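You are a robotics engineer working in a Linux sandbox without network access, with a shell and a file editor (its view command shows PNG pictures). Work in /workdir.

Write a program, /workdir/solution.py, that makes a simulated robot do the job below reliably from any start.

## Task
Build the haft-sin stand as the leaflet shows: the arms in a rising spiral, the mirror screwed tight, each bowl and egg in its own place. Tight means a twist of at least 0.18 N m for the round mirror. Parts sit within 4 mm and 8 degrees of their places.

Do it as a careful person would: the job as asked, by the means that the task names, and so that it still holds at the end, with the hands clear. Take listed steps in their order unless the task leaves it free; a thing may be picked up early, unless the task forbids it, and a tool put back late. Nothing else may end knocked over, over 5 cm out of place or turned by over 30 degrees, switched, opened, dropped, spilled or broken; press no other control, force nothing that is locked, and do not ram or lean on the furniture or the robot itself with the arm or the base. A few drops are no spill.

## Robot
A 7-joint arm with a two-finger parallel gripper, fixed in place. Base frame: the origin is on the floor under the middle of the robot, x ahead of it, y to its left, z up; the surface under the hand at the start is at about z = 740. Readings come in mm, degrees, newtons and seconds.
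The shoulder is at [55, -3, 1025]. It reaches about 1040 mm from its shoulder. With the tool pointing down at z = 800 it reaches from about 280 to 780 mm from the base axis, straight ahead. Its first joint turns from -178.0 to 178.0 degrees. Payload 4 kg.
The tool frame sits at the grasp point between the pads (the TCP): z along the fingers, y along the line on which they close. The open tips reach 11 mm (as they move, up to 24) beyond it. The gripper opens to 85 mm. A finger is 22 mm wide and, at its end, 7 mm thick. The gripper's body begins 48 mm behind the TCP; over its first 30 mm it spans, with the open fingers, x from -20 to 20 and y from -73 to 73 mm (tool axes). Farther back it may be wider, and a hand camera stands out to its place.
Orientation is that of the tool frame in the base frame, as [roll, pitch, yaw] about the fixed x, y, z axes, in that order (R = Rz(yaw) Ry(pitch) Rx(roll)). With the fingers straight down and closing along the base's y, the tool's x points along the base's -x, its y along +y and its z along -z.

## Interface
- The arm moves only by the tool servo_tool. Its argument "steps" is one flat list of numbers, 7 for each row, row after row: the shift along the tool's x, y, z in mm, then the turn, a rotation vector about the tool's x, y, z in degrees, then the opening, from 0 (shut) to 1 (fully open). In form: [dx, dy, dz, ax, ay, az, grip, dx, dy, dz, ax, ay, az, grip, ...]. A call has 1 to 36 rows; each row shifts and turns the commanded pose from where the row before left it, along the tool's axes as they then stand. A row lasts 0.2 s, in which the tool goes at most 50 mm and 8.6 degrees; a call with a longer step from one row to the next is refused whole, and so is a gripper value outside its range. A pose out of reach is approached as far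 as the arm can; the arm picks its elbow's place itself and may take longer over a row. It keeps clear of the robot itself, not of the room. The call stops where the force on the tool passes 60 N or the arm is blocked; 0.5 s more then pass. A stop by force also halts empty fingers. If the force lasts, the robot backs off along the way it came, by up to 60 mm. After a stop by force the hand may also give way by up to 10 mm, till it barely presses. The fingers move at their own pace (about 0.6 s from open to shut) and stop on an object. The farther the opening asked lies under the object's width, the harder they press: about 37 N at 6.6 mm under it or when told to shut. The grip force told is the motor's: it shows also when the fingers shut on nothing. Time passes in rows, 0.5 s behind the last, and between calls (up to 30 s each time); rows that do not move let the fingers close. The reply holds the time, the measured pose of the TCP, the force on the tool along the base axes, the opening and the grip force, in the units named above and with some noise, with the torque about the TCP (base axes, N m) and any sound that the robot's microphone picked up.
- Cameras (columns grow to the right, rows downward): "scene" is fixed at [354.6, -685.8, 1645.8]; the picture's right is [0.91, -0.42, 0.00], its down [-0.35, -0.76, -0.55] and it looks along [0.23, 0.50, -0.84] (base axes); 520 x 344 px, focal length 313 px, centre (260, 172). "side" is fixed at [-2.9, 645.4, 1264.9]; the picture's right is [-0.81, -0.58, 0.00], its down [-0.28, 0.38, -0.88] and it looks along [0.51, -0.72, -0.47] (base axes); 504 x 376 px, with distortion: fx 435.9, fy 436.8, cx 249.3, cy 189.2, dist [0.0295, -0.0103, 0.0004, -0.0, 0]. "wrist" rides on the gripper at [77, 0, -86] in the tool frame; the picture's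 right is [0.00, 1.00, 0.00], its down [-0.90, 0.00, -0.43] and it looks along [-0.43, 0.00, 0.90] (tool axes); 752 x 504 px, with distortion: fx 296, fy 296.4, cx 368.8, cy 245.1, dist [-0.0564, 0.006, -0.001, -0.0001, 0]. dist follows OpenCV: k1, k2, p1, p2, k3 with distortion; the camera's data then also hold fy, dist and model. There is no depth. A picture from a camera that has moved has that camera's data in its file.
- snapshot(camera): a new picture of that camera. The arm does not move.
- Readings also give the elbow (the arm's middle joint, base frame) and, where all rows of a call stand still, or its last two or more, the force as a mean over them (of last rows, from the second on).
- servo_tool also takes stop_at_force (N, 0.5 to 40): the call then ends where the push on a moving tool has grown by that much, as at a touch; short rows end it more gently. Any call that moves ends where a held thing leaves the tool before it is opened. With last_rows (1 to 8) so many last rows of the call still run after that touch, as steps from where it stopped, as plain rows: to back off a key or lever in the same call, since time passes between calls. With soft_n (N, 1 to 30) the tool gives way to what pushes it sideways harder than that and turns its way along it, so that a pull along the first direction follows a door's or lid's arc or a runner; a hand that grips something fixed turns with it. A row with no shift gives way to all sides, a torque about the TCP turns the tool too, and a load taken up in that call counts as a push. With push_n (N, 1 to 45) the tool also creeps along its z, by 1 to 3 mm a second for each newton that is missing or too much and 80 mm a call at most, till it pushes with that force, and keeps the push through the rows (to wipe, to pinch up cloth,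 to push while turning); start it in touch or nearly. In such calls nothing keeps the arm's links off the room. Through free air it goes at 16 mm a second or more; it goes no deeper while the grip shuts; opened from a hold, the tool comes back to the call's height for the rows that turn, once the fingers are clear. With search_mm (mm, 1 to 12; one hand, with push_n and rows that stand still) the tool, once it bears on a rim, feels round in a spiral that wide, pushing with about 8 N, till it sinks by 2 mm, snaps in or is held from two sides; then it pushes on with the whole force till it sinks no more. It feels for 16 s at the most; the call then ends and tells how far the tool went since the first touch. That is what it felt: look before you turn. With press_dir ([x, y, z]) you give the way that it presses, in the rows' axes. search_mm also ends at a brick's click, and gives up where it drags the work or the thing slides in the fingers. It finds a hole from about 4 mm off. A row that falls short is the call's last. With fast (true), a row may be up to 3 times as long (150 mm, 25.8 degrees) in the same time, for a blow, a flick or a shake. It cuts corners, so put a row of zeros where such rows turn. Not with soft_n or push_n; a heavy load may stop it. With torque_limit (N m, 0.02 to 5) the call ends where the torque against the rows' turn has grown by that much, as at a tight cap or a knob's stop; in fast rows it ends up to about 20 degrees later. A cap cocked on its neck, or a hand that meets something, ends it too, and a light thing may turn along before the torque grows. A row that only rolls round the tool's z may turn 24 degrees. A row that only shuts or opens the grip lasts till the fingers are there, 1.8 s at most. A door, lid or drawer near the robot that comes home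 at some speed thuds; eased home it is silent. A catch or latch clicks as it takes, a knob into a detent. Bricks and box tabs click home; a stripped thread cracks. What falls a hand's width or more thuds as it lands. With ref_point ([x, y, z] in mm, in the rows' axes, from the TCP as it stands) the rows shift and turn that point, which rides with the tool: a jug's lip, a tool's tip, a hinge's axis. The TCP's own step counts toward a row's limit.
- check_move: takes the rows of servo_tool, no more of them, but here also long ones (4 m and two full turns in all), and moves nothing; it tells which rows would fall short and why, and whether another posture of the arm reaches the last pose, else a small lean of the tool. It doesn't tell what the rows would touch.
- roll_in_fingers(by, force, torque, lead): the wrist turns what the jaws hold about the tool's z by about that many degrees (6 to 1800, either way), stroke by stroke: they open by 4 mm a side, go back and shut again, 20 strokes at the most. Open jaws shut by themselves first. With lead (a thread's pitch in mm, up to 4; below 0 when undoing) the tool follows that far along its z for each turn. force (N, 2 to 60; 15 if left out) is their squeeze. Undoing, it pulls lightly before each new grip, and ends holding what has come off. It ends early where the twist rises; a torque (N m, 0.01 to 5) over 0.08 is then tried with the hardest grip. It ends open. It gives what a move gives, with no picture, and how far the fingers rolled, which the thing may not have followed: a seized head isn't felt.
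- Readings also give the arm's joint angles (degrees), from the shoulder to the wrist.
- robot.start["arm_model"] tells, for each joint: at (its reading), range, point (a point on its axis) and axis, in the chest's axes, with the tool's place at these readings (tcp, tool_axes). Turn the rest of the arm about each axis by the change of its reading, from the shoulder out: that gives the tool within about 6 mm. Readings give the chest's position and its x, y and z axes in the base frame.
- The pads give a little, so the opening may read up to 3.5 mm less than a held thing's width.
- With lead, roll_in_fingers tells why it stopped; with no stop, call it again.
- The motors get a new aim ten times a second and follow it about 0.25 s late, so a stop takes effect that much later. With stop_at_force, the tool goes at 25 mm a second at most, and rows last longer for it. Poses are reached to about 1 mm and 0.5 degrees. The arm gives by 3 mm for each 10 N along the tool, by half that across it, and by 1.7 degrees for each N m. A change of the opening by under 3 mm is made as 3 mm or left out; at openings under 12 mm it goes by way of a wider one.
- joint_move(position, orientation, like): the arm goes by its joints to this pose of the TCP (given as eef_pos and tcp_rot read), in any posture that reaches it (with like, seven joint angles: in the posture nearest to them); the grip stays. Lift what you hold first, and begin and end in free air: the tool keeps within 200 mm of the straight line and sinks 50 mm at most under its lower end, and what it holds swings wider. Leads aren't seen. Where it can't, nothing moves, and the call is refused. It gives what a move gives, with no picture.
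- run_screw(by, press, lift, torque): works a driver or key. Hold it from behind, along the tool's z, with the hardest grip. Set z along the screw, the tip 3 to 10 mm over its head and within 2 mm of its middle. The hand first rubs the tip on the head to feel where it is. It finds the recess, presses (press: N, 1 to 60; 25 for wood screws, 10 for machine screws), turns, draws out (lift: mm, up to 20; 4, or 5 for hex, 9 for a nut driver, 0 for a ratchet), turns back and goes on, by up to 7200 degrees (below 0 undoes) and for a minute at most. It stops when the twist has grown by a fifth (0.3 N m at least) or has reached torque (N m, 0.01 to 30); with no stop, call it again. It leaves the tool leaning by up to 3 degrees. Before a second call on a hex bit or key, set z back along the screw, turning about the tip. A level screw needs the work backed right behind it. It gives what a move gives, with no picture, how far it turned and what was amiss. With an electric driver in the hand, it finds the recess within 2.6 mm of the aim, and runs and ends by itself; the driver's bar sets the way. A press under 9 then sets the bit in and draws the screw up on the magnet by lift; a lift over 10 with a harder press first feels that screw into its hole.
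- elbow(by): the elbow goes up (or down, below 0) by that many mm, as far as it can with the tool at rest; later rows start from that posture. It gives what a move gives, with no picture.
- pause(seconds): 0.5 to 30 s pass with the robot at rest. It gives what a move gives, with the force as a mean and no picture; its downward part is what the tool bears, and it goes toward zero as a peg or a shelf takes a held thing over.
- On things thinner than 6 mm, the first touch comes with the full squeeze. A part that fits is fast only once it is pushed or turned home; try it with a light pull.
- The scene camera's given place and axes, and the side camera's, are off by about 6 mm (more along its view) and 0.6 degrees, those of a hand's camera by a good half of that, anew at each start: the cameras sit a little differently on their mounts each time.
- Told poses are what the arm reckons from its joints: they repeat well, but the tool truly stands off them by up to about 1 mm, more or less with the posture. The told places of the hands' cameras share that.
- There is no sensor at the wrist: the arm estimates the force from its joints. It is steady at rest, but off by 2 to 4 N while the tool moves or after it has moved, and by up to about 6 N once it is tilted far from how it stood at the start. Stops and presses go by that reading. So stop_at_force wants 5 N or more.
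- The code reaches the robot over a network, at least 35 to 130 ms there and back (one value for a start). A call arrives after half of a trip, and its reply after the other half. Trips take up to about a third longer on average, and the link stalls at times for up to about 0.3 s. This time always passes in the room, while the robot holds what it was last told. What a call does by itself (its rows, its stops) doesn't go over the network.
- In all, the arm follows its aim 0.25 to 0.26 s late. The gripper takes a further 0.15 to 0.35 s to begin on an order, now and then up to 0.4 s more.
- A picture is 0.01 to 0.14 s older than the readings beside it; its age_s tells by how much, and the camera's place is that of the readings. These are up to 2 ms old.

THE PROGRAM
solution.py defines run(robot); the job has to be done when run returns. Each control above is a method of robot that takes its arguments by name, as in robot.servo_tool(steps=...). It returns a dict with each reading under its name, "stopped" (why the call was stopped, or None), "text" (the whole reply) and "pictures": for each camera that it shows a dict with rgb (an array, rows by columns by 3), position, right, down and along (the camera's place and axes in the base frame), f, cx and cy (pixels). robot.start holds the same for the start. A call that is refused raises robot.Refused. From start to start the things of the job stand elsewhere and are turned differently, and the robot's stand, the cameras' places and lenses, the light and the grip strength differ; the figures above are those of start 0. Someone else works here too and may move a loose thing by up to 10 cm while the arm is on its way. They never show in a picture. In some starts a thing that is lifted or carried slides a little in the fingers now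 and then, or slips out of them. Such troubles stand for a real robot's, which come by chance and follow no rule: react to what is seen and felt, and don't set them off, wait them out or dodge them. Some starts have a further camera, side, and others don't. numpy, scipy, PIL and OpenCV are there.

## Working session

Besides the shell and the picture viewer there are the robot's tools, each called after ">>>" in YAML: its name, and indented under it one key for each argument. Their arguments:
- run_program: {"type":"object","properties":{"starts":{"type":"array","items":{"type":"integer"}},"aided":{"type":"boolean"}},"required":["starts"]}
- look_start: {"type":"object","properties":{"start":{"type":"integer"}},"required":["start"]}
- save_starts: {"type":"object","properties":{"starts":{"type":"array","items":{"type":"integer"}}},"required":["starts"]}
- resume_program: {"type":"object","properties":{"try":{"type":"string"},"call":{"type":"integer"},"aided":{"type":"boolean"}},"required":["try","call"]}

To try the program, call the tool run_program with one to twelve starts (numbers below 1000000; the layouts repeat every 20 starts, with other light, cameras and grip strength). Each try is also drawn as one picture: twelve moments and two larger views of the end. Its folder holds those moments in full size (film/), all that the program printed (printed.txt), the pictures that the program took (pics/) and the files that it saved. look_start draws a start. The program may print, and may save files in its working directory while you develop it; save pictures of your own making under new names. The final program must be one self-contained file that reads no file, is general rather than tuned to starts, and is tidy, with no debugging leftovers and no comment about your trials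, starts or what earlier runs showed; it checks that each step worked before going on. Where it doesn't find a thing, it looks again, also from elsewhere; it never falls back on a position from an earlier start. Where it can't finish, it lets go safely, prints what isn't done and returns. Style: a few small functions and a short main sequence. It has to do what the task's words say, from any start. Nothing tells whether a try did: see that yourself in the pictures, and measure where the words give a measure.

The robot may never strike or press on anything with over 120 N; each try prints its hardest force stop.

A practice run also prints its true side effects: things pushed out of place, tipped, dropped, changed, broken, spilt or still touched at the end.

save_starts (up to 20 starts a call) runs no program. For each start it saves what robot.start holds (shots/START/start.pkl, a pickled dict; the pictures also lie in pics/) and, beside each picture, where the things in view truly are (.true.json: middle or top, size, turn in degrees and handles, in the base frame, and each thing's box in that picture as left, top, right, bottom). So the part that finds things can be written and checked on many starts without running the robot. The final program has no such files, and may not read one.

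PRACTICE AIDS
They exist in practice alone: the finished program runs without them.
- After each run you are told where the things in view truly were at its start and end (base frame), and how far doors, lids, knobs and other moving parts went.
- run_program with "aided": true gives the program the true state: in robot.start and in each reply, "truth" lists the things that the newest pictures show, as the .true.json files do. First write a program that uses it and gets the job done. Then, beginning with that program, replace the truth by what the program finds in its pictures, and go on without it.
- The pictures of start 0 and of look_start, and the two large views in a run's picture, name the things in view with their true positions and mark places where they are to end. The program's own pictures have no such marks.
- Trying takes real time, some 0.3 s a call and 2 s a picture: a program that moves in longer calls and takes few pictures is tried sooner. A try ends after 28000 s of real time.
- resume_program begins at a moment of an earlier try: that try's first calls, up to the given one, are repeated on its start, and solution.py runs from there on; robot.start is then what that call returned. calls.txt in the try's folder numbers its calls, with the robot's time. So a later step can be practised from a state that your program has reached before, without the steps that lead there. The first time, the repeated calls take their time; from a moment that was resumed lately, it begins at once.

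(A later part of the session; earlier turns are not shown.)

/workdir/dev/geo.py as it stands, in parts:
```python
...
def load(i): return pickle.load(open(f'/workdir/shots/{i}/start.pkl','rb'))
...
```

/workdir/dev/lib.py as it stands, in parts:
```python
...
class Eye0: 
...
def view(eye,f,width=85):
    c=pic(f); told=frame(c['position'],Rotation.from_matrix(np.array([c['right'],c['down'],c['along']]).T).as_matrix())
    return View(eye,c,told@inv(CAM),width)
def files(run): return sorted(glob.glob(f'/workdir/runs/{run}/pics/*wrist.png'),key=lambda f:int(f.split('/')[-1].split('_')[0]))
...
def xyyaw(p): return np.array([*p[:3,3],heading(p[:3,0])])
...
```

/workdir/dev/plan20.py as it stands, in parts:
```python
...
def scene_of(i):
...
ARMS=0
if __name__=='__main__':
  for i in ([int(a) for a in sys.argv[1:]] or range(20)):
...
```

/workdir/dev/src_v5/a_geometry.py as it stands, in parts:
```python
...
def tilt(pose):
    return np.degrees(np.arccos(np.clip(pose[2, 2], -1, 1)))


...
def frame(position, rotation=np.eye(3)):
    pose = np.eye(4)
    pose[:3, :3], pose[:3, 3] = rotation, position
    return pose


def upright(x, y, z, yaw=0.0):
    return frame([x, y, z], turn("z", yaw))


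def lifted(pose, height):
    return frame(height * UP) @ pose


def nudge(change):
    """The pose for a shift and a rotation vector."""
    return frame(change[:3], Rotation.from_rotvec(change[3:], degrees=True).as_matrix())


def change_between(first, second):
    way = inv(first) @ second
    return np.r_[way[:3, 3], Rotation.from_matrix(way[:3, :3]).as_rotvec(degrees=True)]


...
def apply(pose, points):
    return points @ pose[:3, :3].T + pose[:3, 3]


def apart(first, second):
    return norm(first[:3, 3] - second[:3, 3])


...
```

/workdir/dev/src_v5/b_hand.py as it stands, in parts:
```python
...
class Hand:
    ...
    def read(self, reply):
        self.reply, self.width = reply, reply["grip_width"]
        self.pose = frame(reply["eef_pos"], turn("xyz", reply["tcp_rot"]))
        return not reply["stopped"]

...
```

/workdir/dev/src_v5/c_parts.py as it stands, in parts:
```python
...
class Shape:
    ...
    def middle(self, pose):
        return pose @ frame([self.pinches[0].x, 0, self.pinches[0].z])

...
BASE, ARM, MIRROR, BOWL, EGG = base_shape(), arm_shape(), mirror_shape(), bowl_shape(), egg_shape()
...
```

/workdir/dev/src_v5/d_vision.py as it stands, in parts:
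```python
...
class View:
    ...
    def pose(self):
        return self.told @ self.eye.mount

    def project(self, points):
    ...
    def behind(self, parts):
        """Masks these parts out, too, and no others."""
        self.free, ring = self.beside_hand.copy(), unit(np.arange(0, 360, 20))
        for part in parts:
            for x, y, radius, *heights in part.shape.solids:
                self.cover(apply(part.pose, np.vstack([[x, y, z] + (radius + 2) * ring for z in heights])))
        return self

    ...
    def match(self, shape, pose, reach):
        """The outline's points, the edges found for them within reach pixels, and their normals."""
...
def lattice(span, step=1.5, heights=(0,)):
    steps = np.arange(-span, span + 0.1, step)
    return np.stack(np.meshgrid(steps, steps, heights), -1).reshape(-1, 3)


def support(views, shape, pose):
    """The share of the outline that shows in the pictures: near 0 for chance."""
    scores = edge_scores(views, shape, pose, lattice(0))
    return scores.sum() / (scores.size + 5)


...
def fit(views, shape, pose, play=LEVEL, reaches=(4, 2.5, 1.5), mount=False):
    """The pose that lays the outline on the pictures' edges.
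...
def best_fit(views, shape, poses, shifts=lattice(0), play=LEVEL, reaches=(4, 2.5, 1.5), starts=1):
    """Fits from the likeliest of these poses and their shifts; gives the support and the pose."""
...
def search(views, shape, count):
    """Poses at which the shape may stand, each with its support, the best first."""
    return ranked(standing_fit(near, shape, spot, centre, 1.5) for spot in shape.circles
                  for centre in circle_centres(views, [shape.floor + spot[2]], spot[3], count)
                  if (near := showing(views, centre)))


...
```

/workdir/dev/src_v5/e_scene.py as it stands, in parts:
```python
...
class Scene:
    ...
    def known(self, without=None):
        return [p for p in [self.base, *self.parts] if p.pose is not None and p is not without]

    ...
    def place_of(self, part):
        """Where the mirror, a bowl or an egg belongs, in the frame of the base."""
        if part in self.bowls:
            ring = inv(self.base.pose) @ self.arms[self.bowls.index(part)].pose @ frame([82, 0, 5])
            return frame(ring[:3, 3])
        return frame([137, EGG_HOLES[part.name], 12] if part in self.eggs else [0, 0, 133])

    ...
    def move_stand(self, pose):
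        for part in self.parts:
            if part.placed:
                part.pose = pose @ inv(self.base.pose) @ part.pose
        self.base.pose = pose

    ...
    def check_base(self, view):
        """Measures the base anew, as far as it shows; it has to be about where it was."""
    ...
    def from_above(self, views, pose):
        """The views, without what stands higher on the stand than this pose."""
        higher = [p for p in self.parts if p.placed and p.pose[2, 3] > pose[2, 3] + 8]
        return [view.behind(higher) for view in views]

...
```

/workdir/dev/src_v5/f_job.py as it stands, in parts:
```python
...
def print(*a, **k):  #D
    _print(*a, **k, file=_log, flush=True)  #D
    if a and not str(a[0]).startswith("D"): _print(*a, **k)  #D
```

View /workdir/dev/a.png

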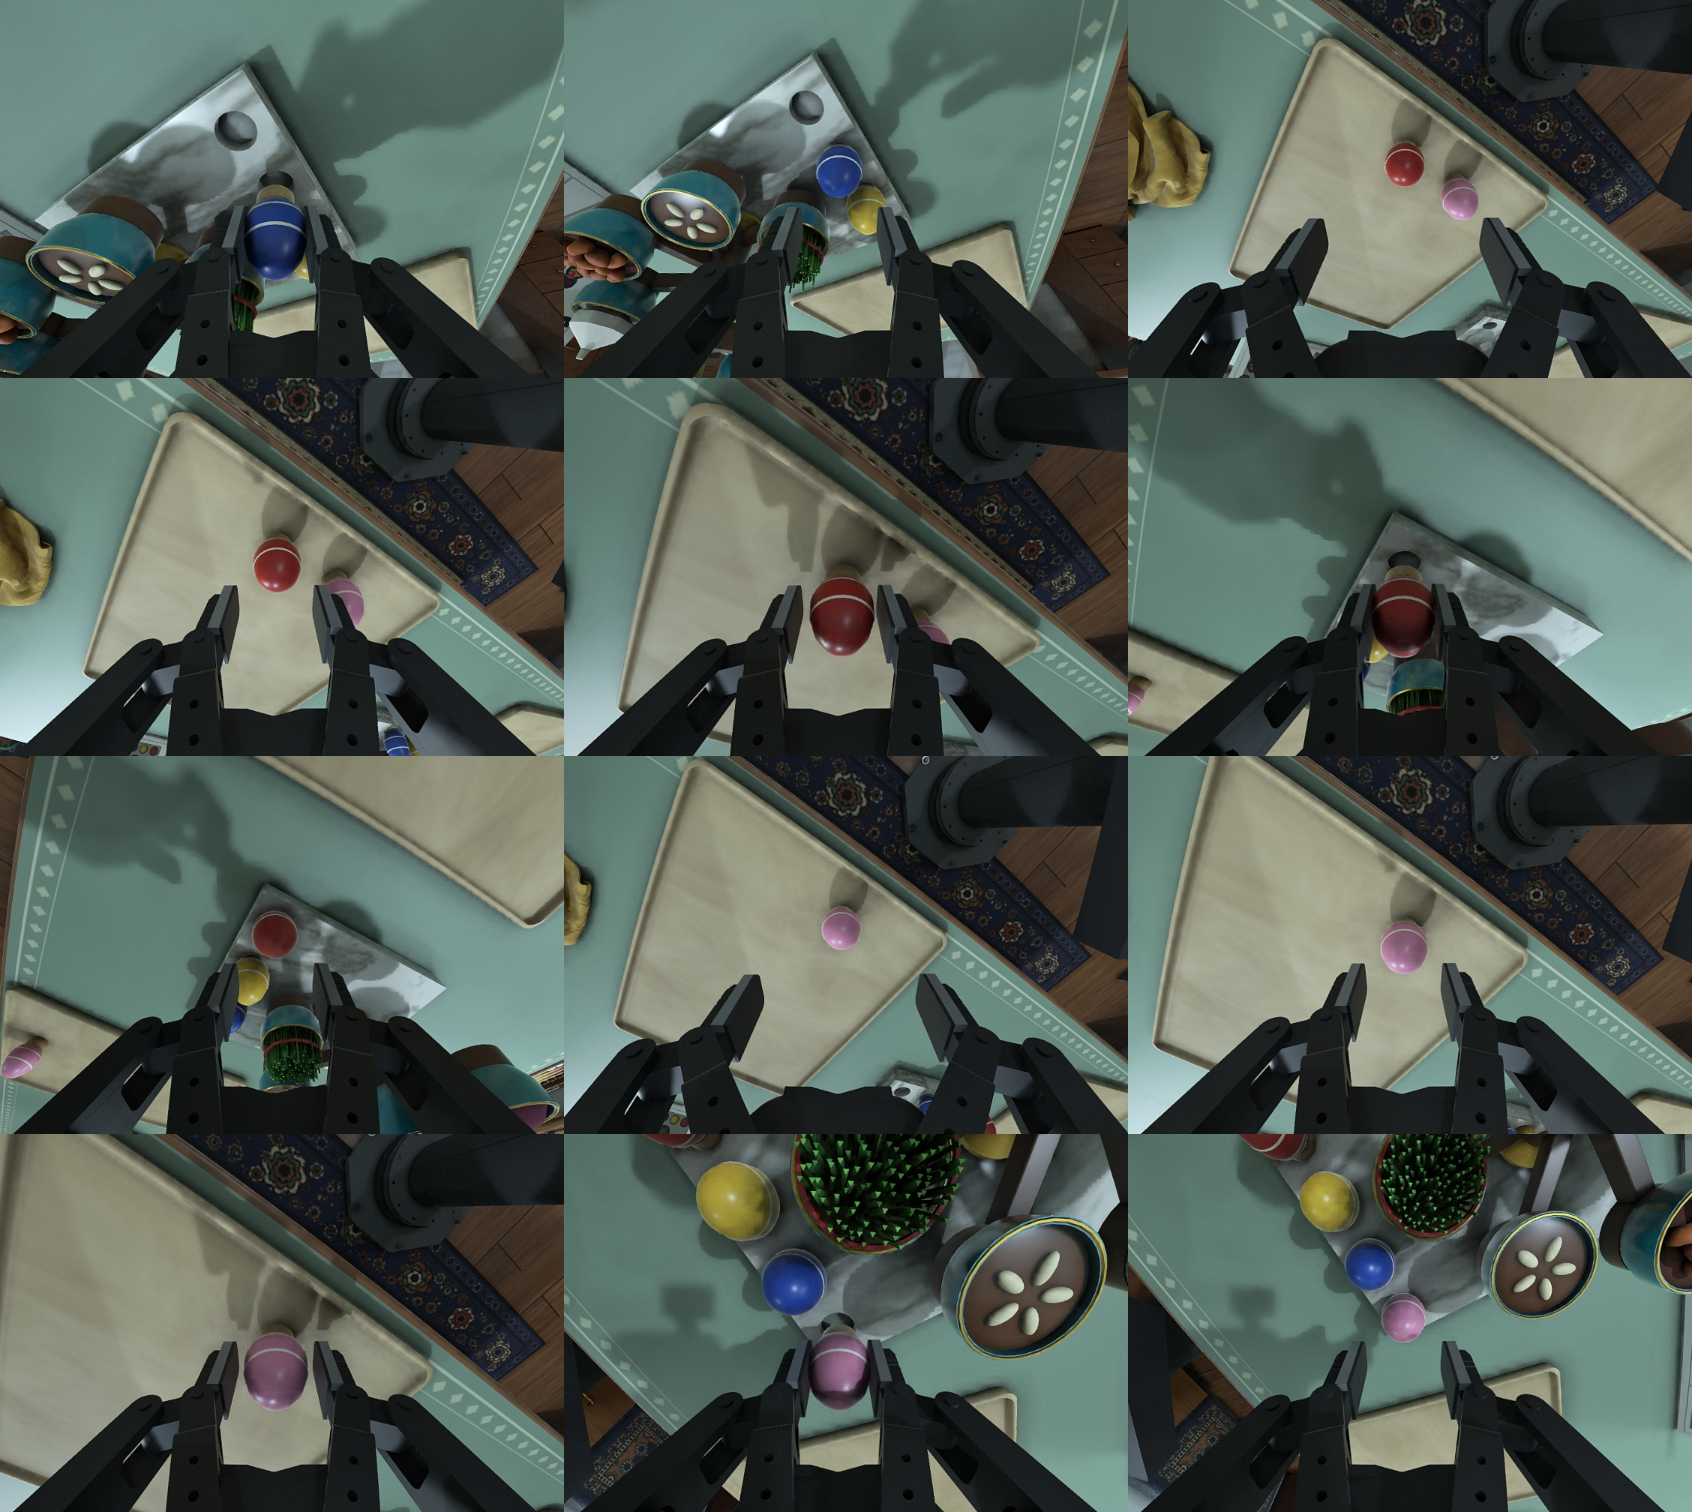

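```bash
cd /workdir/dev; cat > ver.py <<'E'
from plan20 import *
def measure(run,verbose=False):
    layout=int(run.split('start')[1])%20
    b=scene_of(layout); sc=b.scene; eye=Eye0(); fs=files(run)
    sv=[view(eye,f) for f in fs[1:13]]; near=[view(eye,f) for f in fs[13:20]]
    s,B=best_fit(near,BASE,[sc.base.pose],lattice(6),reaches=(8,6,4,2.5,1.5))
    B=fit(near,BASE,B,reaches=(8,6,4,2.5,1.5,1.5),mount=True); s0=support(near,BASE,B); B0=B
    vs=[view(eye,f,44) for f in fs[-4:]]
    sc.base.pose=B
    def put():
        for k,a in enumerate(sc.arms): a.pose=sc.base.pose@upright(0,0,36+14*k,k*360/7); a.placed=True
        for p in sc.parts[7:]: p.pose=sc.base.pose@sc.place_of(p); p.placed=True
    put(); s,B=best_fit([v.behind(sc.known()) for v in vs],BASE,[B@upright(0,0,0,a) for a in range(-12,13,2)],lattice(6))
    if s<.6: s,B=search([v.behind([]) for v in vs],BASE,20)[0]
    sc.base.pose=B; put()
    print(run,'base',round(s0,2),round(s,2),change_between(B0,B)[[0,1,5]].round(1))
    out=[]
    for p in [sc.mirror]+sc.eggs+(sc.bowls if verbose else []):
        v=sc.from_above(vs,p.pose); mid=frame([0,0,28])
        starts=[p.pose@upright(0,0,0,y) for y in p.shape.turns] if p is sc.mirror else [p.pose@nudge([0,0,0,a,c,0]) for a in (-10,0,10) for c in (-10,0,10)]
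        s,q=best_fit(v,p.shape,starts,play=(3,3,3,10,10,5),starts=3)
        d=change_between(p.pose,q); m=(inv(p.pose)@q@mid)[:3,3]-[0,0,28]
        out.append('%s %.2f mid %s tilt %.0f'%(p.name[:10],s,m.round(1).tolist(),tilt(q)))
    print('   '+' | '.join(out),flush=True)
    return sc,vs
if __name__=='__main__':
    for run in sys.argv[1:]: measure(run)
E
OMP_NUM_THREADS=1 python ver.py 048_start9{0,1,2,3,4,5,6,7,8,9}
```

```text
048_start90 base 0.9 0.77 [-0.2  0.9 -0.1]
   the mirror 0.61 mid [0.3, -0.3, 1.1] tilt 0 | yellow egg 0.81 mid [-0.4, -0.3, -2.3] tilt 5 | blue egg 0.79 mid [2.6, 1.5, -8.1] tilt 7 | red egg 0.79 mid [1.6, -1.3, -6.8] tilt 2 | pink egg 0.80 mid [-0.2, -0.4, -2.1] tilt 5
048_start91 base 0.9 0.74 [-0.1  0.2 -0.2]
   the mirror 0.62 mid [-0.1, 0.1, 0.0] tilt 0 | yellow egg 0.83 mid [0.8, 0.2, -4.8] tilt 8 | blue egg 0.84 mid [2.7, 1.3, -9.4] tilt 4 | red egg 0.82 mid [3.2, -1.2, -10.0] tilt 2 | pink egg 0.78 mid [1.4, 0.6, -2.9] tilt 5
048_start92 base 0.89 0.78 [-0.1 -0.1 -0.1]
   the mirror 0.64 mid [0.0, 0.2, 0.9] tilt 0 | yellow egg 0.84 mid [0.3, 0.3, -1.3] tilt 6 | blue egg 0.80 mid [-0.5, -0.8, -2.0] tilt 7 | red egg 0.82 mid [2.2, -1.7, -7.9] tilt 2 | pink egg 0.80 mid [0.3, 0.5, -0.8] tilt 5
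048_start93 base 0.89 0.65 [-1.1  0.2 -2.3]
   the mirror 0.61 mid [0.3, 0.1, 0.3] tilt 0 | yellow egg 0.85 mid [1.1, -0.4, -6.9] tilt 10 | blue egg 0.80 mid [2.3, 1.2, -9.4] tilt 6 | red egg 0.80 mid [2.4, -2.3, -10.7] tilt 5 | pink egg 0.76 mid [0.9, -0.2, -2.8] tilt 6
048_start94 base 0.9 0.75 [-0.3  0.2 -0.1]
   the mirror 0.62 mid [0.2, -0.5, 0.4] tilt 0 | yellow egg 0.81 mid [0.5, -0.6, -3.2] tilt 6 | blue egg 0.80 mid [3.0, 0.9, -11.3] tilt 7 | red egg 0.79 mid [1.1, -2.0, -7.0] tilt 4 | pink egg 0.80 mid [-0.0, 0.5, -1.8] tilt 4
048_start95 base 0.88 0.72 [-0.3  0.3 -0.1]
   the mirror 0.62 mid [0.1, -0.1, 0.5] tilt 0 | yellow egg 0.82 mid [0.4, -0.4, -3.1] tilt 7 | blue egg 0.79 mid [0.7, -0.0, -5.3] tilt 9 | red egg 0.75 mid [1.2, -0.8, -7.6] tilt 5 | pink egg 0.76 mid [0.7, 0.6, -1.8] tilt 5
048_start96 base 0.91 0.75 [-0.4 -0.4 -0.3]
   the mirror 0.66 mid [0.3, 0.1, 1.1] tilt 0 | yellow egg 0.85 mid [0.9, -0.3, -6.3] tilt 10 | blue egg 0.82 mid [2.5, 1.3, -7.4] tilt 4 | red egg 0.81 mid [5.1, -6.6, -4.5] tilt 14 | pink egg 0.80 mid [0.9, 0.7, -2.0] tilt 4
048_start97 base 0.89 0.73 [-0.5 -0.2  0.1]
   the mirror 0.65 mid [0.0, 0.1, 0.8] tilt 0 | yellow egg 0.86 mid [0.6, 0.3, -5.0] tilt 8 | blue egg 0.82 mid [2.9, 2.1, -9.0] tilt 5 | red egg 0.82 mid [2.7, -2.2, -9.1] tilt 4 | pink egg 0.79 mid [-0.5, 0.0, -1.0] tilt 6
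048_start98 base 0.88 0.73 [ 0.2  0.6 -0.6]
   the mirror 0.60 mid [0.3, -0.0, 0.9] tilt 0 | yellow egg 0.83 mid [-0.5, -0.2, -1.9] tilt 7 | blue egg 0.79 mid [0.1, -0.6, -5.6] tilt 10 | red egg 0.75 mid [2.1, -2.0, -7.4] tilt 6 | pink egg 0.80 mid [-0.6, -0.2, -0.8] tilt 5
048_start99 base 0.89 0.67 [-0.3  2.  -0.1]
   the mirror 0.60 mid [0.1, -0.8, 0.8] tilt 0 | yellow egg 0.85 mid [0.8, -0.4, -2.6] tilt 7 | blue egg 0.77 mid [1.4, -0.8, -8.6] tilt 9 | red egg 0.77 mid [2.2, -3.4, -7.8] tilt 10 | pink egg 0.75 mid [0.8, -0.1, -1.5] tilt 5
```

```bash
cd /workdir/dev; cat > w38.py <<'E'
from ver import *
from PIL import Image
run='048_start96'
sc,vs=measure(run); eye=vs[0].eye; fs=files(run); egg=sc.eggs[2]; goal=egg.pose
def crop(v,p,half,out=420):
    c=v.project(p[None])[0]; s=out/(2*half)
    return cv2.warpAffine(v.lens['rgb'],np.array([[s,0,out/2-s*c.real],[0,s,out/2-s*c.imag]]),(out,out),flags=cv2.INTER_CUBIC)
ims=[]
for f,w,h in [(fs[-12],44,75),(fs[-11],35,75),(fs[-10],44,50),(fs[-6],35,70)]+[(f,44,35) for f in fs[-4:]]:
    v=view(eye,f,w); p=apply(v.tool,np.array([0,0,20.])) if h==75 else apply(goal,np.array([0,0,25.]))
    ims.append(crop(v,p,h)); print(f[-14:],b if 0 else '',np.round(change_between(goal,v.tool),1))
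Image.fromarray(np.vstack([np.hstack(ims[:4]),np.hstack(ims[4:])])).save('a.png')
v=view(eye,fs[-11],35); print('tool tilt',180-tilt(v.tool))
for name,play in ('level',(3,3,3,0,0,0)),('free',(3,3,3,10,10,0)):
    s,p=best_fit([v],EGG,[lifted(goal,22)],lattice(3,1.5,(-6,-3,0,3)),play)
    print(name,round(s,2),change_between(lifted(goal,22),p), (inv(v.tool)@p@frame([0,0,29]))[:3,3])
E
OMP_NUM_THREADS=1 python w38.py
```

```text
048_start96 base 0.91 0.75 [-0.4 -0.4 -0.3]
   the mirror 0.66 mid [0.3, 0.1, 1.1] tilt 0 | yellow egg 0.85 mid [0.9, -0.3, -6.3] tilt 10 | blue egg 0.82 mid [2.5, 1.3, -7.4] tilt 4 | red egg 0.81 mid [5.1, -6.6, -4.5] tilt 14 | pink egg 0.80 mid [0.9, 0.7, -2.0] tilt 4
1450_wrist.png  [218.5 404.6  32.8 173.7  40.4  -9.3]
1475_wrist.png  [   1.     0.8   61.9 -153.3   88.2    8.3]
1484_wrist.png  [   3.3   -5.9   99.1 -153.2   89.1    8.2]
1520_wrist.png  [  -0.7  139.7   62.4   90.2 -155.5   -0.5]
1531_wrist.png  [-104.6  134.6  269.6  119.9 -123.9   10.5]
1539_wrist.png  [   4.7   67.2  246.9   -2.  -154.9   -0.6]
1543_wrist.png  [ -77.1   68.8  308.3   -2.6 -179.6   -0. ]
1550_wrist.png  [-109.1    6.   269.3 -124.  -120.3  -10.8]
tool tilt 6.104380686141496
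level 0.77 [0.63 1.51 1.6  0.   0.   0.  ] [ 0.18 -0.03  9.31]
free 0.76 [ 0.75  1.48  1.21 -0.4  -0.37  0.  ] [ 0.03 -0.05  9.72]
```

View /workdir/dev/a.png

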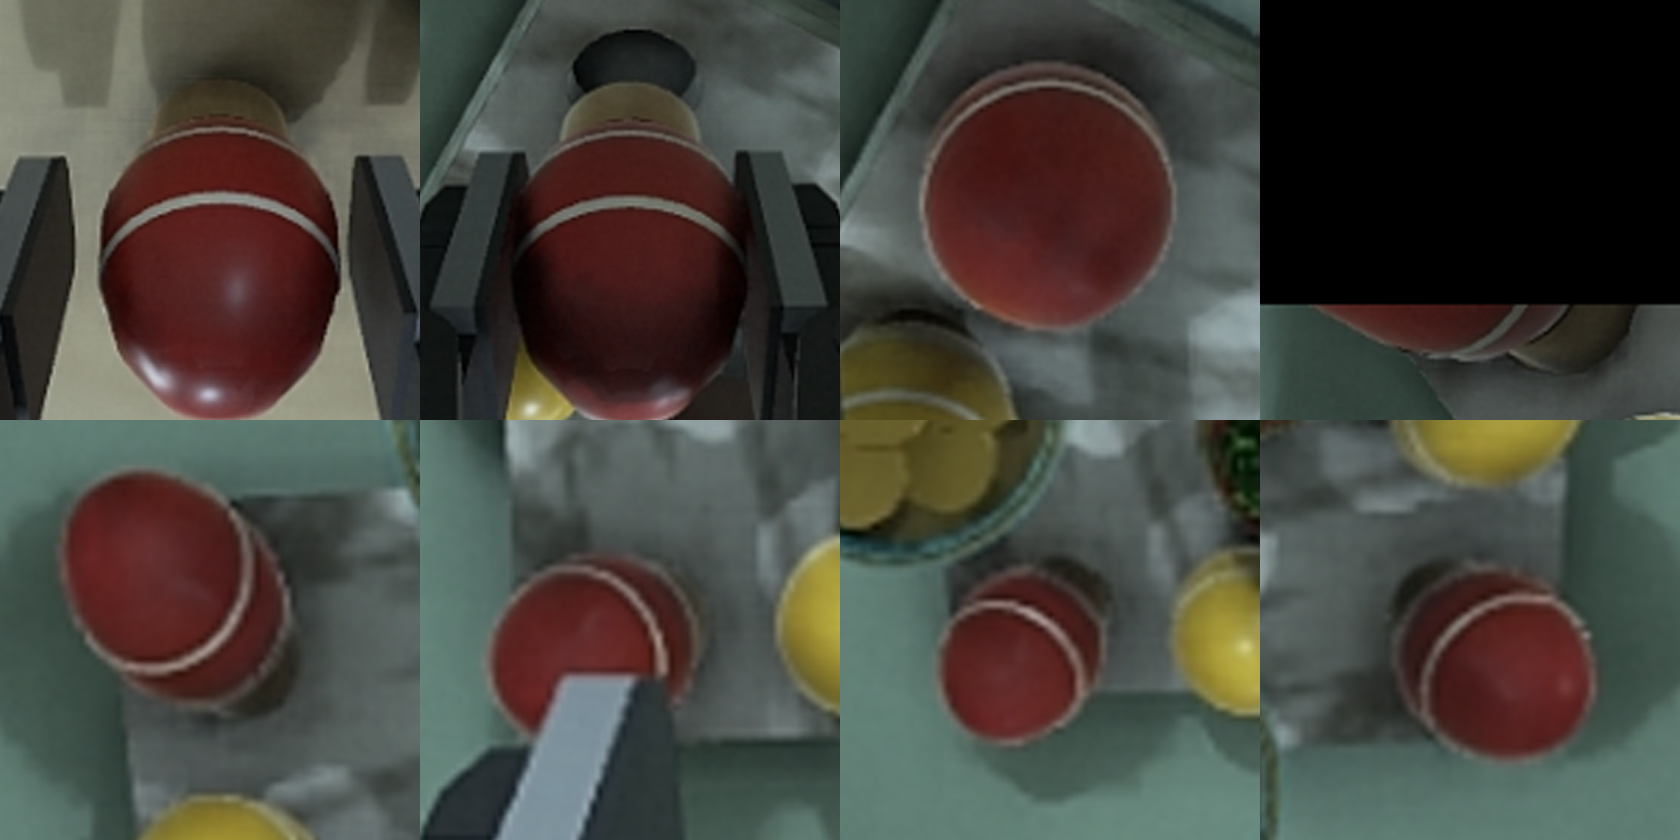

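```bash
cd /workdir; python - <<'E'
import glob,re
from collections import Counter
n=Counter(); c=Counter()
for f in sorted(glob.glob('runs/0[34]*/log.txt')):
    L=open(f).read().split('\n'); name=None
    for i,l in enumerate(L):
        if m:=re.match(r'D pick (.*?) [\d.inf]+ ',l): name=m[1]; kind='egg' if 'egg' in name else 'arm' if 'arm' in name else 'mirror' if 'mirror' in name else 'bowl'
        if l.startswith('D insert'): n[kind]+=1
        if l.startswith('D   search'):
            c[kind]+=1
            if kind=='egg' or f>'runs/036': print(f[5:16],name,'|',' | '.join(x[4:70] for x in L[i-4:i+3] if not x.startswith('D   hover')))
print(n,c)
E
for d in runs/043* runs/048*; do awk -v d=$d 'NR>1 && $4=="servo_tool" && prev=="servo_tool" && pp=="servo_tool" && $2-t>7.5 {printf "%s call %s t %s dur %.0f\n", d,$1,$2,$2-t} {t=$2; pp=prev; prev=$4}' $d/calls.txt; done | head -40
```

```text
031_start14 blue egg | hold 0.77 [1.2 0.4] 0.81 [-9.9  0.9 14.9] 33.9 | base 318 0.71 [-0.2  1.6 -0.6] 0.74 [ 0.3  1.6 -0. ] | lower 8.7 [-0.9  0.2 -8.7 -0.1  0.  -0. ] [-0.1, -2.2, -0.6] True | search None | lower -0.0 [-0.8  0.4  0.2 -0.1 -0.4 -2.4] [2.7, -2.4, -0.2] True | placed 0.82 [ 0.3 -1.2  0.   0.   0.   0. ]
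031_start15 blue egg | hold 0.8 [ 0.8 -0.2] 0.81 [-0.  -2.2 -2.2] 34.0 | base 268 0.77 [ 0.1 -0.  -0. ] 0.76 [ 0.1  0.  -0. ] | lower 9.9 [-0.4  0.1 -9.9 -0.1 -0.2  0.1] [1.2, -1.7, -0.6] True | search stopped in row 3: it sank and bears again, or is held from  | lower 0.4 [-0.3  0.2 -0.4  0.2  0.4  0.1] [0.6, -2.9, 0.9] True | placed 0.84 [-0.4  0.   0.   0.   0.   0. ]
036_start16 the mirror | hold [0.57] [-0.2  0.8 -0.8  0. ] 28.1 | base 140 0.83 [-0.8 -0.2 -0. ] 0.83 [-0.9 -0.2 -0. ] | lower 5.7 [-0.4 -0.3 -5.7 -0.1  0.  -0.1] [-1.2, -0.1, -3.0] True | search stopped in row 3: it sank and bears again, or is held from  | lower -1.4 [-0.4  0.   1.4  0.1  0.5  0.3] [0.4, 2.0, 1.1] True | 15 D 0.04 D 0.10 D 0.16 D 0.08 D 0.07 D   mirror 0.65 [-0.2 -0.4 -
036_start9/ pink egg | hold [0.66] [-3.2  0.5 -1.6 -0. ] 33.8 | base 73 0.76 [-0. -0. -0.] 0.76 [-0.  0. -0.] | lower 8.5 [ 0.3 -0.6 -8.5  0.1  0.1  0.2] [-1.4, 0.5, 2.7] True | search stopped in row 3: it sank and bears again, or is held from  | lower -1.2 [-0.1 -0.4  1.2 -0.5  0.4  0.2] [0.6, -1.6, 1.6] True | placed 0.75 [ 0.1 -0.1  0.   0.   0.  -0. ]
037_start37 the mirror | hold [0.57, 0.56] [ 0.  -0.2 -1.2  0. ] 28.0 | base 153 0.8 [-0.8  0.5 -0. ] 0.8 [-0.9  0.5 -0. ] | lower 5.2 [-0.5 -0.2 -5.2 -0.1 -0.   0.4] [-2.0, -1.6, -1.7] True | search stopped in row 3: it sank and bears again, or is held from  | lower -2.3 [-0.6  0.1  2.3  0.1  0.8 -0.1] [-0.7, -0.9, 1.4] True | .01 D 0.08 D 0.18 D -0.12 D 0.13 D 0.11 D   mirror 0.61 [-0.5 -0. 
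037_start37 samanu | hold [0.71, 0.79] [-0.  -0.8  1.  -0. ] 55.5 | base 381 0.81 [-0.   0.9 -0.4] 0.81 [-0.   0.9 -0.4] | lower 6.0 [ 2.   0.2 -5.7 -0.1  0.2  0. ] [-1.7, 0.0, -0.1] True | search None | lower 0.9 [-0.  -0.1 -1.  -0.1 -0.1 -1.2] [-0.8, 0.5, -0.1] True | placed 0.73 [0.2 0.5 0.  0.  0.  0. ]
037_start37 garlic | hold [0.63, 0.64] [ 0.  -0.6  0.2  0. ] 55.2 | base 151 0.73 [0.1 0.  0. ] 0.73 [0.1 0.  0.1] | lower 4.9 [ 0.2  0.9 -4.9 -0.1 -0.2 -0.1] [-0.7, -0.8, -0.7] True | search None | lower 0.0 [ 0.7  0.  -0.   0.4 -0.7 -0.7] [2.2, 2.8, -0.6] True | placed 0.76 [ 0.6 -1.1  0.   0.   0.  -0. ]
037_start37 red egg | hold [0.74, 0.75] [ 0.  -0.6 -1.7  0. ] 34.5 | base 223 0.59 [ 2.1 -0.4  0.1] 0.59 [ 2.1 -0.4  0.1] | lower 8.9 [-0.4  0.6 -8.9  0.  -0.1  0.3] [-0.5, -0.5, 0.3] True | search stopped in row 3: it sank and bears again, or is held from  | lower 1.0 [-0.4 -0.1 -1.  -0.5  0.1 -0.6] [-0.7, 1.0, 1.2] True | placed 0.25 [-1.6  0.2  0.   0.   0.   0. ]
038_start68 an arm | base 177 0.79 [-0.3  0.2  0. ] 0.8 [-0.4  0.2  0. ] | hold [0.72, 0.72] [-0.   0.3  0.1 -0. ] 9.9 | lower 92.3 [ 59.9   0.3 -70.2   0.1   0.2  -0.3] [-4.2, -2.1, -0.8 | search None | lower -0.9 [-1.   0.1  0.4  0.3  0.7  0. ] [-1.7, -1.3, -1.2] True | placed 0.58 [ 0.  -0.3  0.   0.   0.   0.5]
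038_start70 the mirror | hold [0.45, 0.46] [ 0.  -0.6  0.3  0. ] 28.1 | base 299 0.91 [-0.  0. -0.] 0.91 [-0.  0. -0.] | lower 7.1 [-0.1  0.4 -7.1  0.   0.   0.2] [-3.0, 0.4, 0.8] True | search None | lower -0.8 [ 0.7 -0.2  0.8 -0.3 -1.1  0.2] [-3.2, 0.3, 0.8] True | 15 D 0.13 D 0.12 D 0.03 D 0.15 D 0.19 D   mirror 0.56 [ 0.5 -0.1  
041_start63 blue egg | hold [0.76, 0.78] [ 0.  -0.5  1.2 -0. ] 34.8 | base 456 0.77 [-0.7  0.3 -0.1] 0.77 [-0.7  0.3 -0.1] | lower 11.5 [ -1.5  -0.2 -11.4   0.3   0.2  -0. ] [-0.8, 1.4, -0.7] | search stopped in row 3: it sank and bears again, or is held from  | lower 1.6 [ 0.   0.2 -1.6  0.4 -0.2 -0.2] [-0.4, 1.4, 0.6] True | placed 0.85 [ 0.4 -0.4  0.   0.   0.  -0. ]
045_start84 samanu | hold [0.83, 0.83] [-0.  -0.6  0.4 -0. ] 55.2 | base 408 0.77 [ 1.5 -0.2 -0.1] 0.78 [ 1.6 -0.2 -0.1] | lower 5.6 [-0.7  0.2 -5.6  0.1 -0.4  0.1] [1.4, -0.4, -0.4] True | search None | lower -0.0 [-0.2 -0.5  0.  -0.4 -0.8 -1.7] [1.0, 0.2, 1.5] True | placed 0.87 [ 0.4  0.5  0.   0.   0.  -0. ]
Counter({'arm': 184, 'bowl': 160, 'egg': 74, 'mirror': 25}) Counter({'bowl': 7, 'egg': 5, 'mirror': 4, 'arm': 4})
runs/043_start86 call 1020 t 1995.7 dur 18
runs/043_start86 call 1239 t 2478.3 dur 18
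runs/048_start95 call 1178 t 2361.9 dur 18
runs/048_start96 call 1032 t 1933.5 dur 18
runs/048_start96 call 1404 t 2708.2 dur 17
runs/048_start99 call 1218 t 2275.3 dur 18
```

```bash
cd /workdir/dev; cat > w39.py <<'E'
from ver import *
import io, contextlib
from multiprocessing import Pool
def one(run):
    with contextlib.redirect_stdout(io.StringIO()): sc,vs=measure(run)
    eye=vs[0].eye; fs=files(run); B=sc.base.pose; lines=[run]
    for k,egg in enumerate(sc.eggs):
        goal=B@sc.place_of(egg); v=sc.from_above(vs,goal); o=[]
        for sh in lattice(0),lattice(6):
            s,p=best_fit(v,EGG,[goal],sh,play=(2,2,0,0,0,5)); o.append('%.2f %.1f'%(s,apart(p,goal)))
        s,p=best_fit(v,EGG,[goal@nudge([0,0,0,a,c,0]) for a in range(-12,13,4) for c in range(-12,13,4)],play=(.7,.7,.5,8,8,0)); o.append('tilt %.2f %.1f'%(s,tilt(p)))
        sc.move_stand(B)
        for e in sc.eggs[k+1:]: e.pose=None
        h=view(eye,fs[-21+5*k],35); egg.pose=lifted(goal,22)
        with contextlib.redirect_stdout(io.StringIO()),contextlib.suppress(Trouble): sc.check_base(h)
        g2=sc.base.pose@sc.place_of(egg); a=view(eye,fs[-20+5*k],44); o.append('|')
        for sh in lattice(0),lattice(6):
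            s,p=best_fit([a],EGG,[g2],sh,play=(2,2,0,0,0,3)); o.append('%.2f %.1f'%(s,apart(p,g2)))
        s,p=best_fit([a],EGG,[g2@nudge([0,0,0,x,c,0]) for x in range(-12,13,4) for c in range(-12,13,4)],play=(.7,.7,.5,8,8,0)); o.append('tilt %.2f %.1f'%(s,tilt(p)))
        sc.base.pose=B
        for p in sc.parts[7:]:
            if p in sc.eggs: p.pose=B@sc.place_of(p)
        for j,arm in enumerate(sc.arms): arm.pose=B@upright(0,0,36+14*j,j*360/7)
        for p in sc.parts[7:]: p.pose=B@sc.place_of(p)
        lines.append('   %-6s '%egg.name[:-4]+'  '.join(o))
    return '\n'.join(lines)
if __name__=='__main__':
    for r in Pool(2).imap(one,sys.argv[1:]): print(r,flush=True)
E
OMP_NUM_THREADS=1 python w39.py 048_start9{0,1,2,3,4,5,6,7,8,9}
```

```text
multiprocessing.pool.RemoteTraceback: 
"""
Traceback (most recent call last):
  File "/workdir/dev/w39.py", line 15, in one
    with contextlib.redirect_stdout(io.StringIO()),contextlib.suppress(Trouble): sc.check_base(h)
                                                                                 ~~~~~~~~~~~~~^^^
  File "solution.py", line 778, in check_base
  File "solution.py", line 744, in move_stand
ValueError: matmul: Input operand 1 does not have enough dimensions (has 0, gufunc core with signature (n?,k),(k,m?)->(n?,m?) requires 1)
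"""

The above exception was the direct cause of the following exception:

Traceback (most recent call last):
  File "/workdir/dev/w39.py", line 28, in <module>
    for r in Pool(2).imap(one,sys.argv[1:]): print(r,flush=True)
             ~~~~~~~~~~~~^^^^^^^^^^^^^^^^^^
ValueError: matmul: Input operand 1 does not have enough dimensions (has 0, gufunc core with signature (n?,k),(k,m?)->(n?,m?) requires 1)
```

```bash
cd /workdir/dev; sed -i 's/for e in sc.eggs\[k+1:\]: e.pose=None/for e in sc.eggs[k+1:]: e.pose=upright(0,0,0)/' w39.py; OMP_NUM_THREADS=1 python w39.py 048_start9{0,1,2,3,4,5,6,7,8,9}
```

```text
048_start90
   yellow 0.81 0.7  0.81 0.7  tilt 0.81 5.2  |  0.84 0.4  0.84 0.4  tilt 0.83 2.2
   blue   0.80 0.9  0.80 0.9  tilt 0.81 7.5  |  0.80 0.6  0.80 0.6  tilt 0.80 3.0
   red    0.80 0.2  0.80 0.2  tilt 0.77 4.8  |  0.83 1.8  0.83 1.8  tilt 0.82 1.9
   pink   0.83 0.8  0.83 0.8  tilt 0.80 4.6  |  0.78 1.2  0.80 2.2  tilt 0.79 2.3
048_start91
   yellow 0.83 0.4  0.83 0.4  tilt 0.83 8.6  |  0.86 0.8  0.86 0.9  tilt 0.85 2.8
   blue   0.80 0.9  0.83 1.1  tilt 0.80 6.9  |  0.76 1.0  0.76 1.0  tilt 0.81 5.7
   red    0.83 0.1  0.83 0.1  tilt 0.82 2.7  |  0.79 0.4  0.80 0.6  tilt 0.80 1.8
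   pink   0.81 1.0  0.81 1.0  tilt 0.78 4.4  |  0.79 0.6  0.79 0.6  tilt 0.74 2.4
048_start92
   yellow 0.85 0.5  0.85 0.5  tilt 0.84 5.9  |  0.86 1.0  0.86 1.0  tilt 0.84 2.5
   blue   0.78 1.1  0.78 1.1  tilt 0.80 7.8  |  0.84 0.5  0.84 0.5  tilt 0.85 1.5
   red    0.82 0.3  0.82 0.3  tilt 0.81 2.8  |  0.84 0.5  0.84 0.5  tilt 0.84 1.8
   pink   0.83 0.6  0.83 0.7  tilt 0.81 4.5  |  0.82 0.7  0.82 0.8  tilt 0.78 2.1
048_start93
   yellow 0.85 0.6  0.85 0.6  tilt 0.85 8.9  |  0.83 0.5  0.83 0.5  tilt 0.81 3.1
   blue   0.77 1.1  0.81 1.7  tilt 0.78 10.2  |  0.83 0.5  0.83 0.5  tilt 0.84 1.8
   red    0.81 0.4  0.81 0.4  tilt 0.80 5.4  |  0.77 0.3  0.77 0.3  tilt 0.79 1.4
   pink   0.80 0.7  0.80 0.8  tilt 0.77 5.8  |  0.74 0.6  0.74 0.6  tilt 0.71 3.5
048_start94
   yellow 0.82 0.5  0.82 0.5  tilt 0.81 6.4  |  0.85 0.6  0.85 0.6  tilt 0.85 2.4
   blue   0.78 0.3  0.78 0.3  tilt 0.80 7.3  |  0.84 0.7  0.84 0.7  tilt 0.85 1.7
   red    0.82 0.9  0.82 0.9  tilt 0.80 3.1  |  0.84 0.4  0.84 0.4  tilt 0.85 1.1
   pink   0.82 0.3  0.82 0.4  tilt 0.80 4.1  |  0.79 0.7  0.80 0.8  tilt 0.76 2.6
048_start95
   yellow 0.83 0.3  0.83 0.3  tilt 0.82 6.6  |  0.85 0.2  0.85 0.2  tilt 0.82 3.2
   blue   0.77 0.6  0.78 0.4  tilt 0.79 9.1  |  0.82 0.5  0.82 0.5  tilt 0.84 1.7
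   red    0.77 0.5  0.77 0.5  tilt 0.75 4.0  |  0.81 0.6  0.81 0.6  tilt 0.80 2.9
   pink   0.79 0.6  0.79 0.6  tilt 0.76 5.3  |  0.78 0.9  0.77 1.2  tilt 0.79 2.5
048_start96
   yellow 0.85 0.3  0.85 0.3  tilt 0.84 7.1  |  0.88 0.3  0.88 0.3  tilt 0.87 2.0
   blue   0.81 1.0  0.81 1.0  tilt 0.82 6.7  |  0.85 0.4  0.85 0.4  tilt 0.87 2.9
   red    0.56 2.7  0.84 7.8  tilt 0.82 13.8  |  0.41 2.2  0.63 8.5  tilt 0.85 12.8
   pink   0.82 0.7  0.82 0.7  tilt 0.81 2.6  |  0.82 0.8  0.82 0.8  tilt 0.77 1.8
048_start97
   yellow 0.86 0.7  0.86 0.7  tilt 0.86 7.6  |  0.88 0.6  0.88 0.7  tilt 0.85 2.8
   blue   0.78 0.8  0.81 1.7  tilt 0.80 7.8  |  0.79 0.5  0.79 0.5  tilt 0.84 5.9
   red    0.82 0.8  0.82 0.8  tilt 0.82 4.4  |  0.82 0.3  0.82 0.3  tilt 0.84 1.2
   pink   0.82 0.4  0.82 0.4  tilt 0.78 5.4  |  0.82 0.5  0.82 0.5  tilt 0.78 2.8
048_start98
   yellow 0.84 0.6  0.84 0.6  tilt 0.83 6.5  |  0.85 0.2  0.85 0.2  tilt 0.82 2.9
   blue   0.78 1.4  0.78 1.4  tilt 0.78 9.7  |  0.82 0.7  0.82 0.7  tilt 0.84 1.4
   red    0.79 1.6  0.79 1.7  tilt 0.78 3.2  |  0.82 0.2  0.82 0.2  tilt 0.83 0.6
   pink   0.82 1.0  0.82 1.0  tilt 0.80 6.0  |  0.81 1.1  0.80 1.3  tilt 0.78 2.8
048_start99
   yellow 0.85 0.6  0.85 0.6  tilt 0.85 6.9  |  0.85 0.8  0.85 0.8  tilt 0.82 2.5
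   blue   0.77 1.6  0.77 1.6  tilt 0.76 9.3  |  0.74 1.2  0.74 1.2  tilt 0.75 4.0
   red    0.77 0.3  0.77 0.3  tilt 0.73 4.8  |  0.78 3.7  0.80 4.5  tilt 0.80 2.8
   pink   0.78 0.8  0.78 0.9  tilt 0.76 4.7  |  0.78 3.6  0.77 3.8  tilt 0.77 4.1
```

```bash
cd /workdir; python - <<'E'
import glob,re,numpy as np
rows=[]
for f in sorted(glob.glob('runs/03[6-9]*/log.txt')+glob.glob('runs/04*/log.txt')):
    L=open(f).read().split('\n'); name=None
    for i,l in enumerate(L):
        if m:=re.match(r'D pick (.*?) [\d.inf]+ ',l): name=m[1]
        if l.startswith('D   base') and name and 'egg' in name:
            v=[float(x) for x in re.findall(r'-?\d+\.?\d*',l[8:])]
            nxt=' '.join(L[i+1:i+6]); pl=re.search(r'placed ([\d.]+) \[([^\]]*)\]',nxt)
            rows.append((f[5:16],name[:4],v,'search' in nxt,pl and [float(x) for x in pl[2].split()[:2]]))
for r in rows:
    v=r[2]
    if r[3] or np.hypot(v[2],v[3])>1.2 or abs(v[1]-v[5])>0.03 or (r[4] and np.hypot(*r[4])>1.2): print(r)
print(len(rows))
E
```

```text
('036_start16', 'blue', [241.0, 0.75, -0.0, 0.1, 0.0, 0.75, -0.0, 0.1, 0.0], False, [1.3, 0.4])
('036_start9/', 'yell', [408.0, 0.73, -0.1, 0.5, -0.1, 0.73, -0.1, 0.5, -0.1], False, [1.2, -0.4])
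('036_start9/', 'pink', [73.0, 0.76, -0.0, -0.0, -0.0, 0.76, -0.0, 0.0, -0.0], True, [0.1, -0.1])
('037_start37', 'red ', [223.0, 0.59, 2.1, -0.4, 0.1, 0.59, 2.1, -0.4, 0.1], True, [-1.6, 0.2])
('037_start38', 'red ', [208.0, 0.72, 1.5, -0.3, 0.1, 0.78, 2.9, -0.3, 0.1], False, [-0.9, 0.0])
('037_start39', 'blue', [236.0, 0.72, -0.1, 0.3, 0.0, 0.72, -0.1, 0.3, 0.1], False, [0.6, 1.1])
('041_start63', 'blue', [456.0, 0.77, -0.7, 0.3, -0.1, 0.77, -0.7, 0.3, -0.1], True, [0.4, -0.4])
('045_start84', 'yell', [526.0, 0.77, 0.4, -1.5, 0.1, 0.77, 0.4, -1.5, 0.1], False, [0.6, -0.0])
('045_start84', 'red ', [409.0, 0.55, -1.0, -1.4, 0.1, 0.55, -1.0, -1.4, 0.1], False, [-0.6, 0.0])
('045_start84', 'pink', [65.0, 0.68, 1.5, 0.9, 0.0, 0.68, 1.5, 0.9, 0.0], False, [0.6, -0.1])
45
```

```bash
cd /workdir/dev; cat > w40.py <<'E'
from ver import *
import io, contextlib
from multiprocessing import Pool
def one(run):
    with contextlib.redirect_stdout(io.StringIO()): sc,vs=measure(run)
    eye=vs[0].eye; fs=files(run); B=sc.base.pose; o=[];o2=[]
    tools=[]
    for f in fs:
        c=json.load(open(f[:-4]+'.json')); tools.append(frame(c['position'],np.array([c['right'],c['down'],c['along']]).T)@inv(CAM))
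    for p in sc.arms+sc.bowls:
        m=p.shape.middle(p.pose)[:3,3]
        k=[i for i,t in enumerate(tools[:-4]) if norm((t[:3,3]-m)[:2])<18 and 55<t[2,3]-m[2]<80]
        if p in sc.arms: k=[i for i in k if i<20+7*6+40]
        if k:
            a=view(eye,fs[k[-1]],p.shape.pinches[0].gap)
            r=[best_fit([a],p.shape,[p.pose],sh,play=(2,2,0,0,0,3)) for sh in (lattice(0),lattice(6))]
            o.append('%.2f/%.1f'%(r[0][0],apart(r[0][1],r[1][1])))
        else: o.append('-')
        if p in sc.bowls:
            v=sc.from_above(vs,p.pose); r=[best_fit(v,p.shape,[p.pose],sh,play=(2,2,0,0,0,5)) for sh in (lattice(0),lattice(6))]
            o2.append('%.2f/%.1f'%(r[0][0],apart(r[0][1],r[1][1])))
    return run[-2:]+' '+' '.join(o)+'\n     final '+' '.join(o2)
if __name__=='__main__':
    for r in Pool(2).imap(one,sys.argv[1:]): print(r,flush=True)
E
OMP_NUM_THREADS=1 python w40.py 048_start9{0,1,2,3,4,5,6,7,8,9}
```

```text
90 0.39/0.0 0.66/0.0 0.69/0.0 0.58/0.2 0.61/0.6 0.66/0.0 0.63/0.0 0.80/0.0 0.88/0.0 0.84/0.0 0.80/0.0 0.68/0.7 0.82/0.5 0.60/2.6
     final 0.79/0.0 0.73/0.0 0.80/0.0 0.80/0.0 0.77/0.0 0.85/0.0 0.78/0.0
91 0.55/0.1 0.60/0.0 0.44/2.5 0.46/0.7 0.63/0.1 0.59/0.6 - 0.80/0.0 0.83/0.0 0.78/0.0 0.78/0.0 0.78/0.0 0.74/0.2 0.63/2.0
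     final 0.76/0.0 0.77/0.0 0.84/0.0 0.80/0.0 0.80/0.1 0.81/0.0 0.74/0.0
92 0.39/0.0 0.65/0.0 0.68/0.0 0.57/0.1 0.61/0.4 0.66/0.0 0.53/0.0 0.75/0.0 0.82/0.1 0.80/0.2 0.80/0.0 0.75/0.0 0.81/0.5 0.87/0.0
     final 0.79/0.0 0.73/0.0 0.76/0.0 0.78/0.0 0.77/0.1 0.85/0.0 0.78/0.0
93 0.31/0.8 0.62/0.0 0.65/0.2 0.54/1.1 0.45/2.7 0.64/0.0 0.43/3.4 0.71/0.0 0.70/0.4 0.76/0.1 0.76/0.0 0.76/0.5 0.61/1.0 0.87/0.0
     final 0.77/3.0 0.75/0.0 0.81/0.0 0.78/0.0 0.79/0.0 0.78/0.0 0.71/0.1
94 0.57/0.0 0.63/0.0 0.46/2.7 0.55/0.8 0.61/0.0 0.60/0.8 0.61/0.1 0.78/0.0 0.88/0.0 0.84/0.0 0.81/0.0 0.77/0.3 0.82/0.1 0.62/2.3
     final 0.78/0.6 0.72/0.0 0.78/0.0 0.81/0.0 0.78/0.0 0.86/0.0 0.76/0.3
95 0.41/0.0 0.60/0.0 0.63/0.0 0.55/0.0 0.57/0.2 0.65/0.2 0.44/0.3 0.70/0.0 0.87/0.0 0.82/0.0 0.77/0.0 0.76/0.0 0.74/0.0 0.86/0.0
     final 0.77/0.1 0.69/0.0 0.78/0.0 0.80/0.1 0.77/0.0 0.82/0.0 0.73/0.1
96 0.48/0.0 0.64/0.0 0.68/0.0 0.49/0.1 0.51/2.3 0.61/0.0 0.59/0.1 0.87/0.0 0.87/0.0 0.84/0.0 0.79/0.0 0.79/0.0 0.85/0.0 0.63/2.1
     final 0.82/0.0 0.81/0.0 0.85/0.0 0.80/0.0 0.80/0.0 0.85/0.0 0.80/0.1
97 0.37/2.1 0.67/0.0 0.69/0.0 0.58/0.3 0.65/0.2 0.68/0.0 0.65/0.0 0.77/0.0 0.81/0.0 0.75/0.0 0.81/0.0 0.78/0.0 0.87/0.0 0.61/2.5
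     final 0.79/0.9 0.75/0.0 0.82/0.0 0.78/0.0 0.78/0.0 0.82/0.0 0.79/0.2
98 0.40/0.0 0.63/0.0 0.47/2.5 0.56/0.9 0.63/0.0 0.67/0.0 0.56/0.1 0.84/0.0 0.88/0.0 0.84/0.0 0.82/0.0 0.76/0.0 0.70/0.3 0.61/2.6
     final 0.75/1.1 0.71/0.0 0.78/0.0 0.80/0.0 0.77/0.0 0.83/0.0 0.65/2.4
99 0.36/0.0 0.60/0.0 0.63/0.0 0.53/0.3 0.59/0.2 0.65/0.6 0.58/0.1 0.78/0.2 - 0.60/2.2 0.46/4.8 0.43/3.7 0.50/4.1 0.40/5.6
     final 0.77/0.0 0.73/0.0 0.78/0.0 0.79/0.0 0.75/0.3 0.78/0.1 0.66/2.4
```

```bash
cd /workdir/dev; cat > w41.py <<'E'
from ver import *
from PIL import Image
run='048_start99'
sc,vs=measure(run); eye=vs[0].eye; fs=files(run); B=sc.base.pose; print('mount',change_between(np.eye(4),eye.mount),xyyaw(B))
tools=[]
for f in fs:
    c=json.load(open(f[:-4]+'.json')); tools.append(frame(c['position'],np.array([c['right'],c['down'],c['along']]).T)@inv(CAM))
ims=[]
for p in sc.bowls+sc.eggs:
    m=p.shape.middle(p.pose)[:3,3]
    k=[i for i,t in enumerate(tools[:-4]) if norm((t[:3,3]-m)[:2])<25 and 55<t[2,3]-m[2]<85]
    if not k: continue
    a=view(eye,fs[k[-1]],p.shape.pinches[0].gap); s,q=best_fit([a],p.shape,[p.pose],lattice(6),play=(2,2,0,0,0,3))
    print(p.name,fs[k[-1]][-14:],'tool',(a.tool[:3,3]-m).round(1),round(s,2),'fit in world',(q[:3,3]-p.pose[:3,3]).round(1), q[:3,3].round(1))
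for v in vs:
    s,q=best_fit([v.behind(sc.known())],BASE,[B],lattice(4.5)); print(round(s,2),xyyaw(q))
E
OMP_NUM_THREADS=1 python w41.py
```

```text
048_start99 base 0.89 0.67 [-0.3  2.  -0.1]
   the mirror 0.60 mid [0.1, -0.8, 0.8] tilt 0 | yellow egg 0.85 mid [0.8, -0.4, -2.6] tilt 7 | blue egg 0.77 mid [1.4, -0.8, -8.6] tilt 9 | red egg 0.77 mid [2.2, -3.4, -7.8] tilt 10 | pink egg 0.75 mid [0.8, -0.1, -1.5] tilt 5
mount [-4.21 -1.24  0.42  0.1   0.69 -1.48] [ 591.61   22.05  740.   -171.51]
sprouts /975_wrist.png tool [-1.   0.8 68.1] 0.79 fit in world [0.3 1.6 0. ] [510.8  11.5 781. ]
samanu 1012_wrist.png tool [-1.9 -0.1 80.6] 0.79 fit in world [-2.2  0.5  0. ] [548.3 -48.4 795. ]
senjed 1051_wrist.png tool [-3.2 -1.7 67. ] 0.76 fit in world [-3.3 -2.5  0. ] [618.2 -56.8 809. ]
garlic 1092_wrist.png tool [-2.4 -4.1 67.4] 0.77 fit in world [-1.8 -3.9  0. ] [668.1  -6.2 823. ]
apple 1139_wrist.png tool [ 2.5 -4.7 68.7] 0.77 fit in world [ 3.3 -3.8  0. ] [662.8  64.4 837. ]
sumac 1190_wrist.png tool [ 3.9 -1.  67.9] 0.84 fit in world [ 5.2 -0.8  0. ] [603.  103.1 851. ]
coins 1238_wrist.png tool [ 3.6  3.9 68.6] 0.85 fit in world [3.8 5.  0. ] [535.4  82.9 865. ]
yellow egg 1288_wrist.png tool [ 0.6  5.2 67.8] 0.85 fit in world [-0.1  4.5  0. ] [452.6  29.  752. ]
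blue egg 1335_wrist.png tool [-0.4  4.8 69.1] 0.75 fit in world [0.1 4.1 0. ] [459.6 -16.9 752. ]
red egg 1383_wrist.png tool [ 1.1  4.9 69.8] 0.8 fit in world [1.7 4.2 0. ] [447.6  74.3 752. ]
pink egg 1426_wrist.png tool [-1.9  2.6 68.2] 0.77 fit in world [-2.2  3.1  0. ] [464.1 -63.3 752. ]
0.65 [ 592.03   22.28  740.   -171.41]
0.64 [ 591.77   21.55  740.   -171.63]
0.69 [ 591.51   22.2   740.   -171.42]
0.71 [ 591.21   22.42  740.   -171.48]
```

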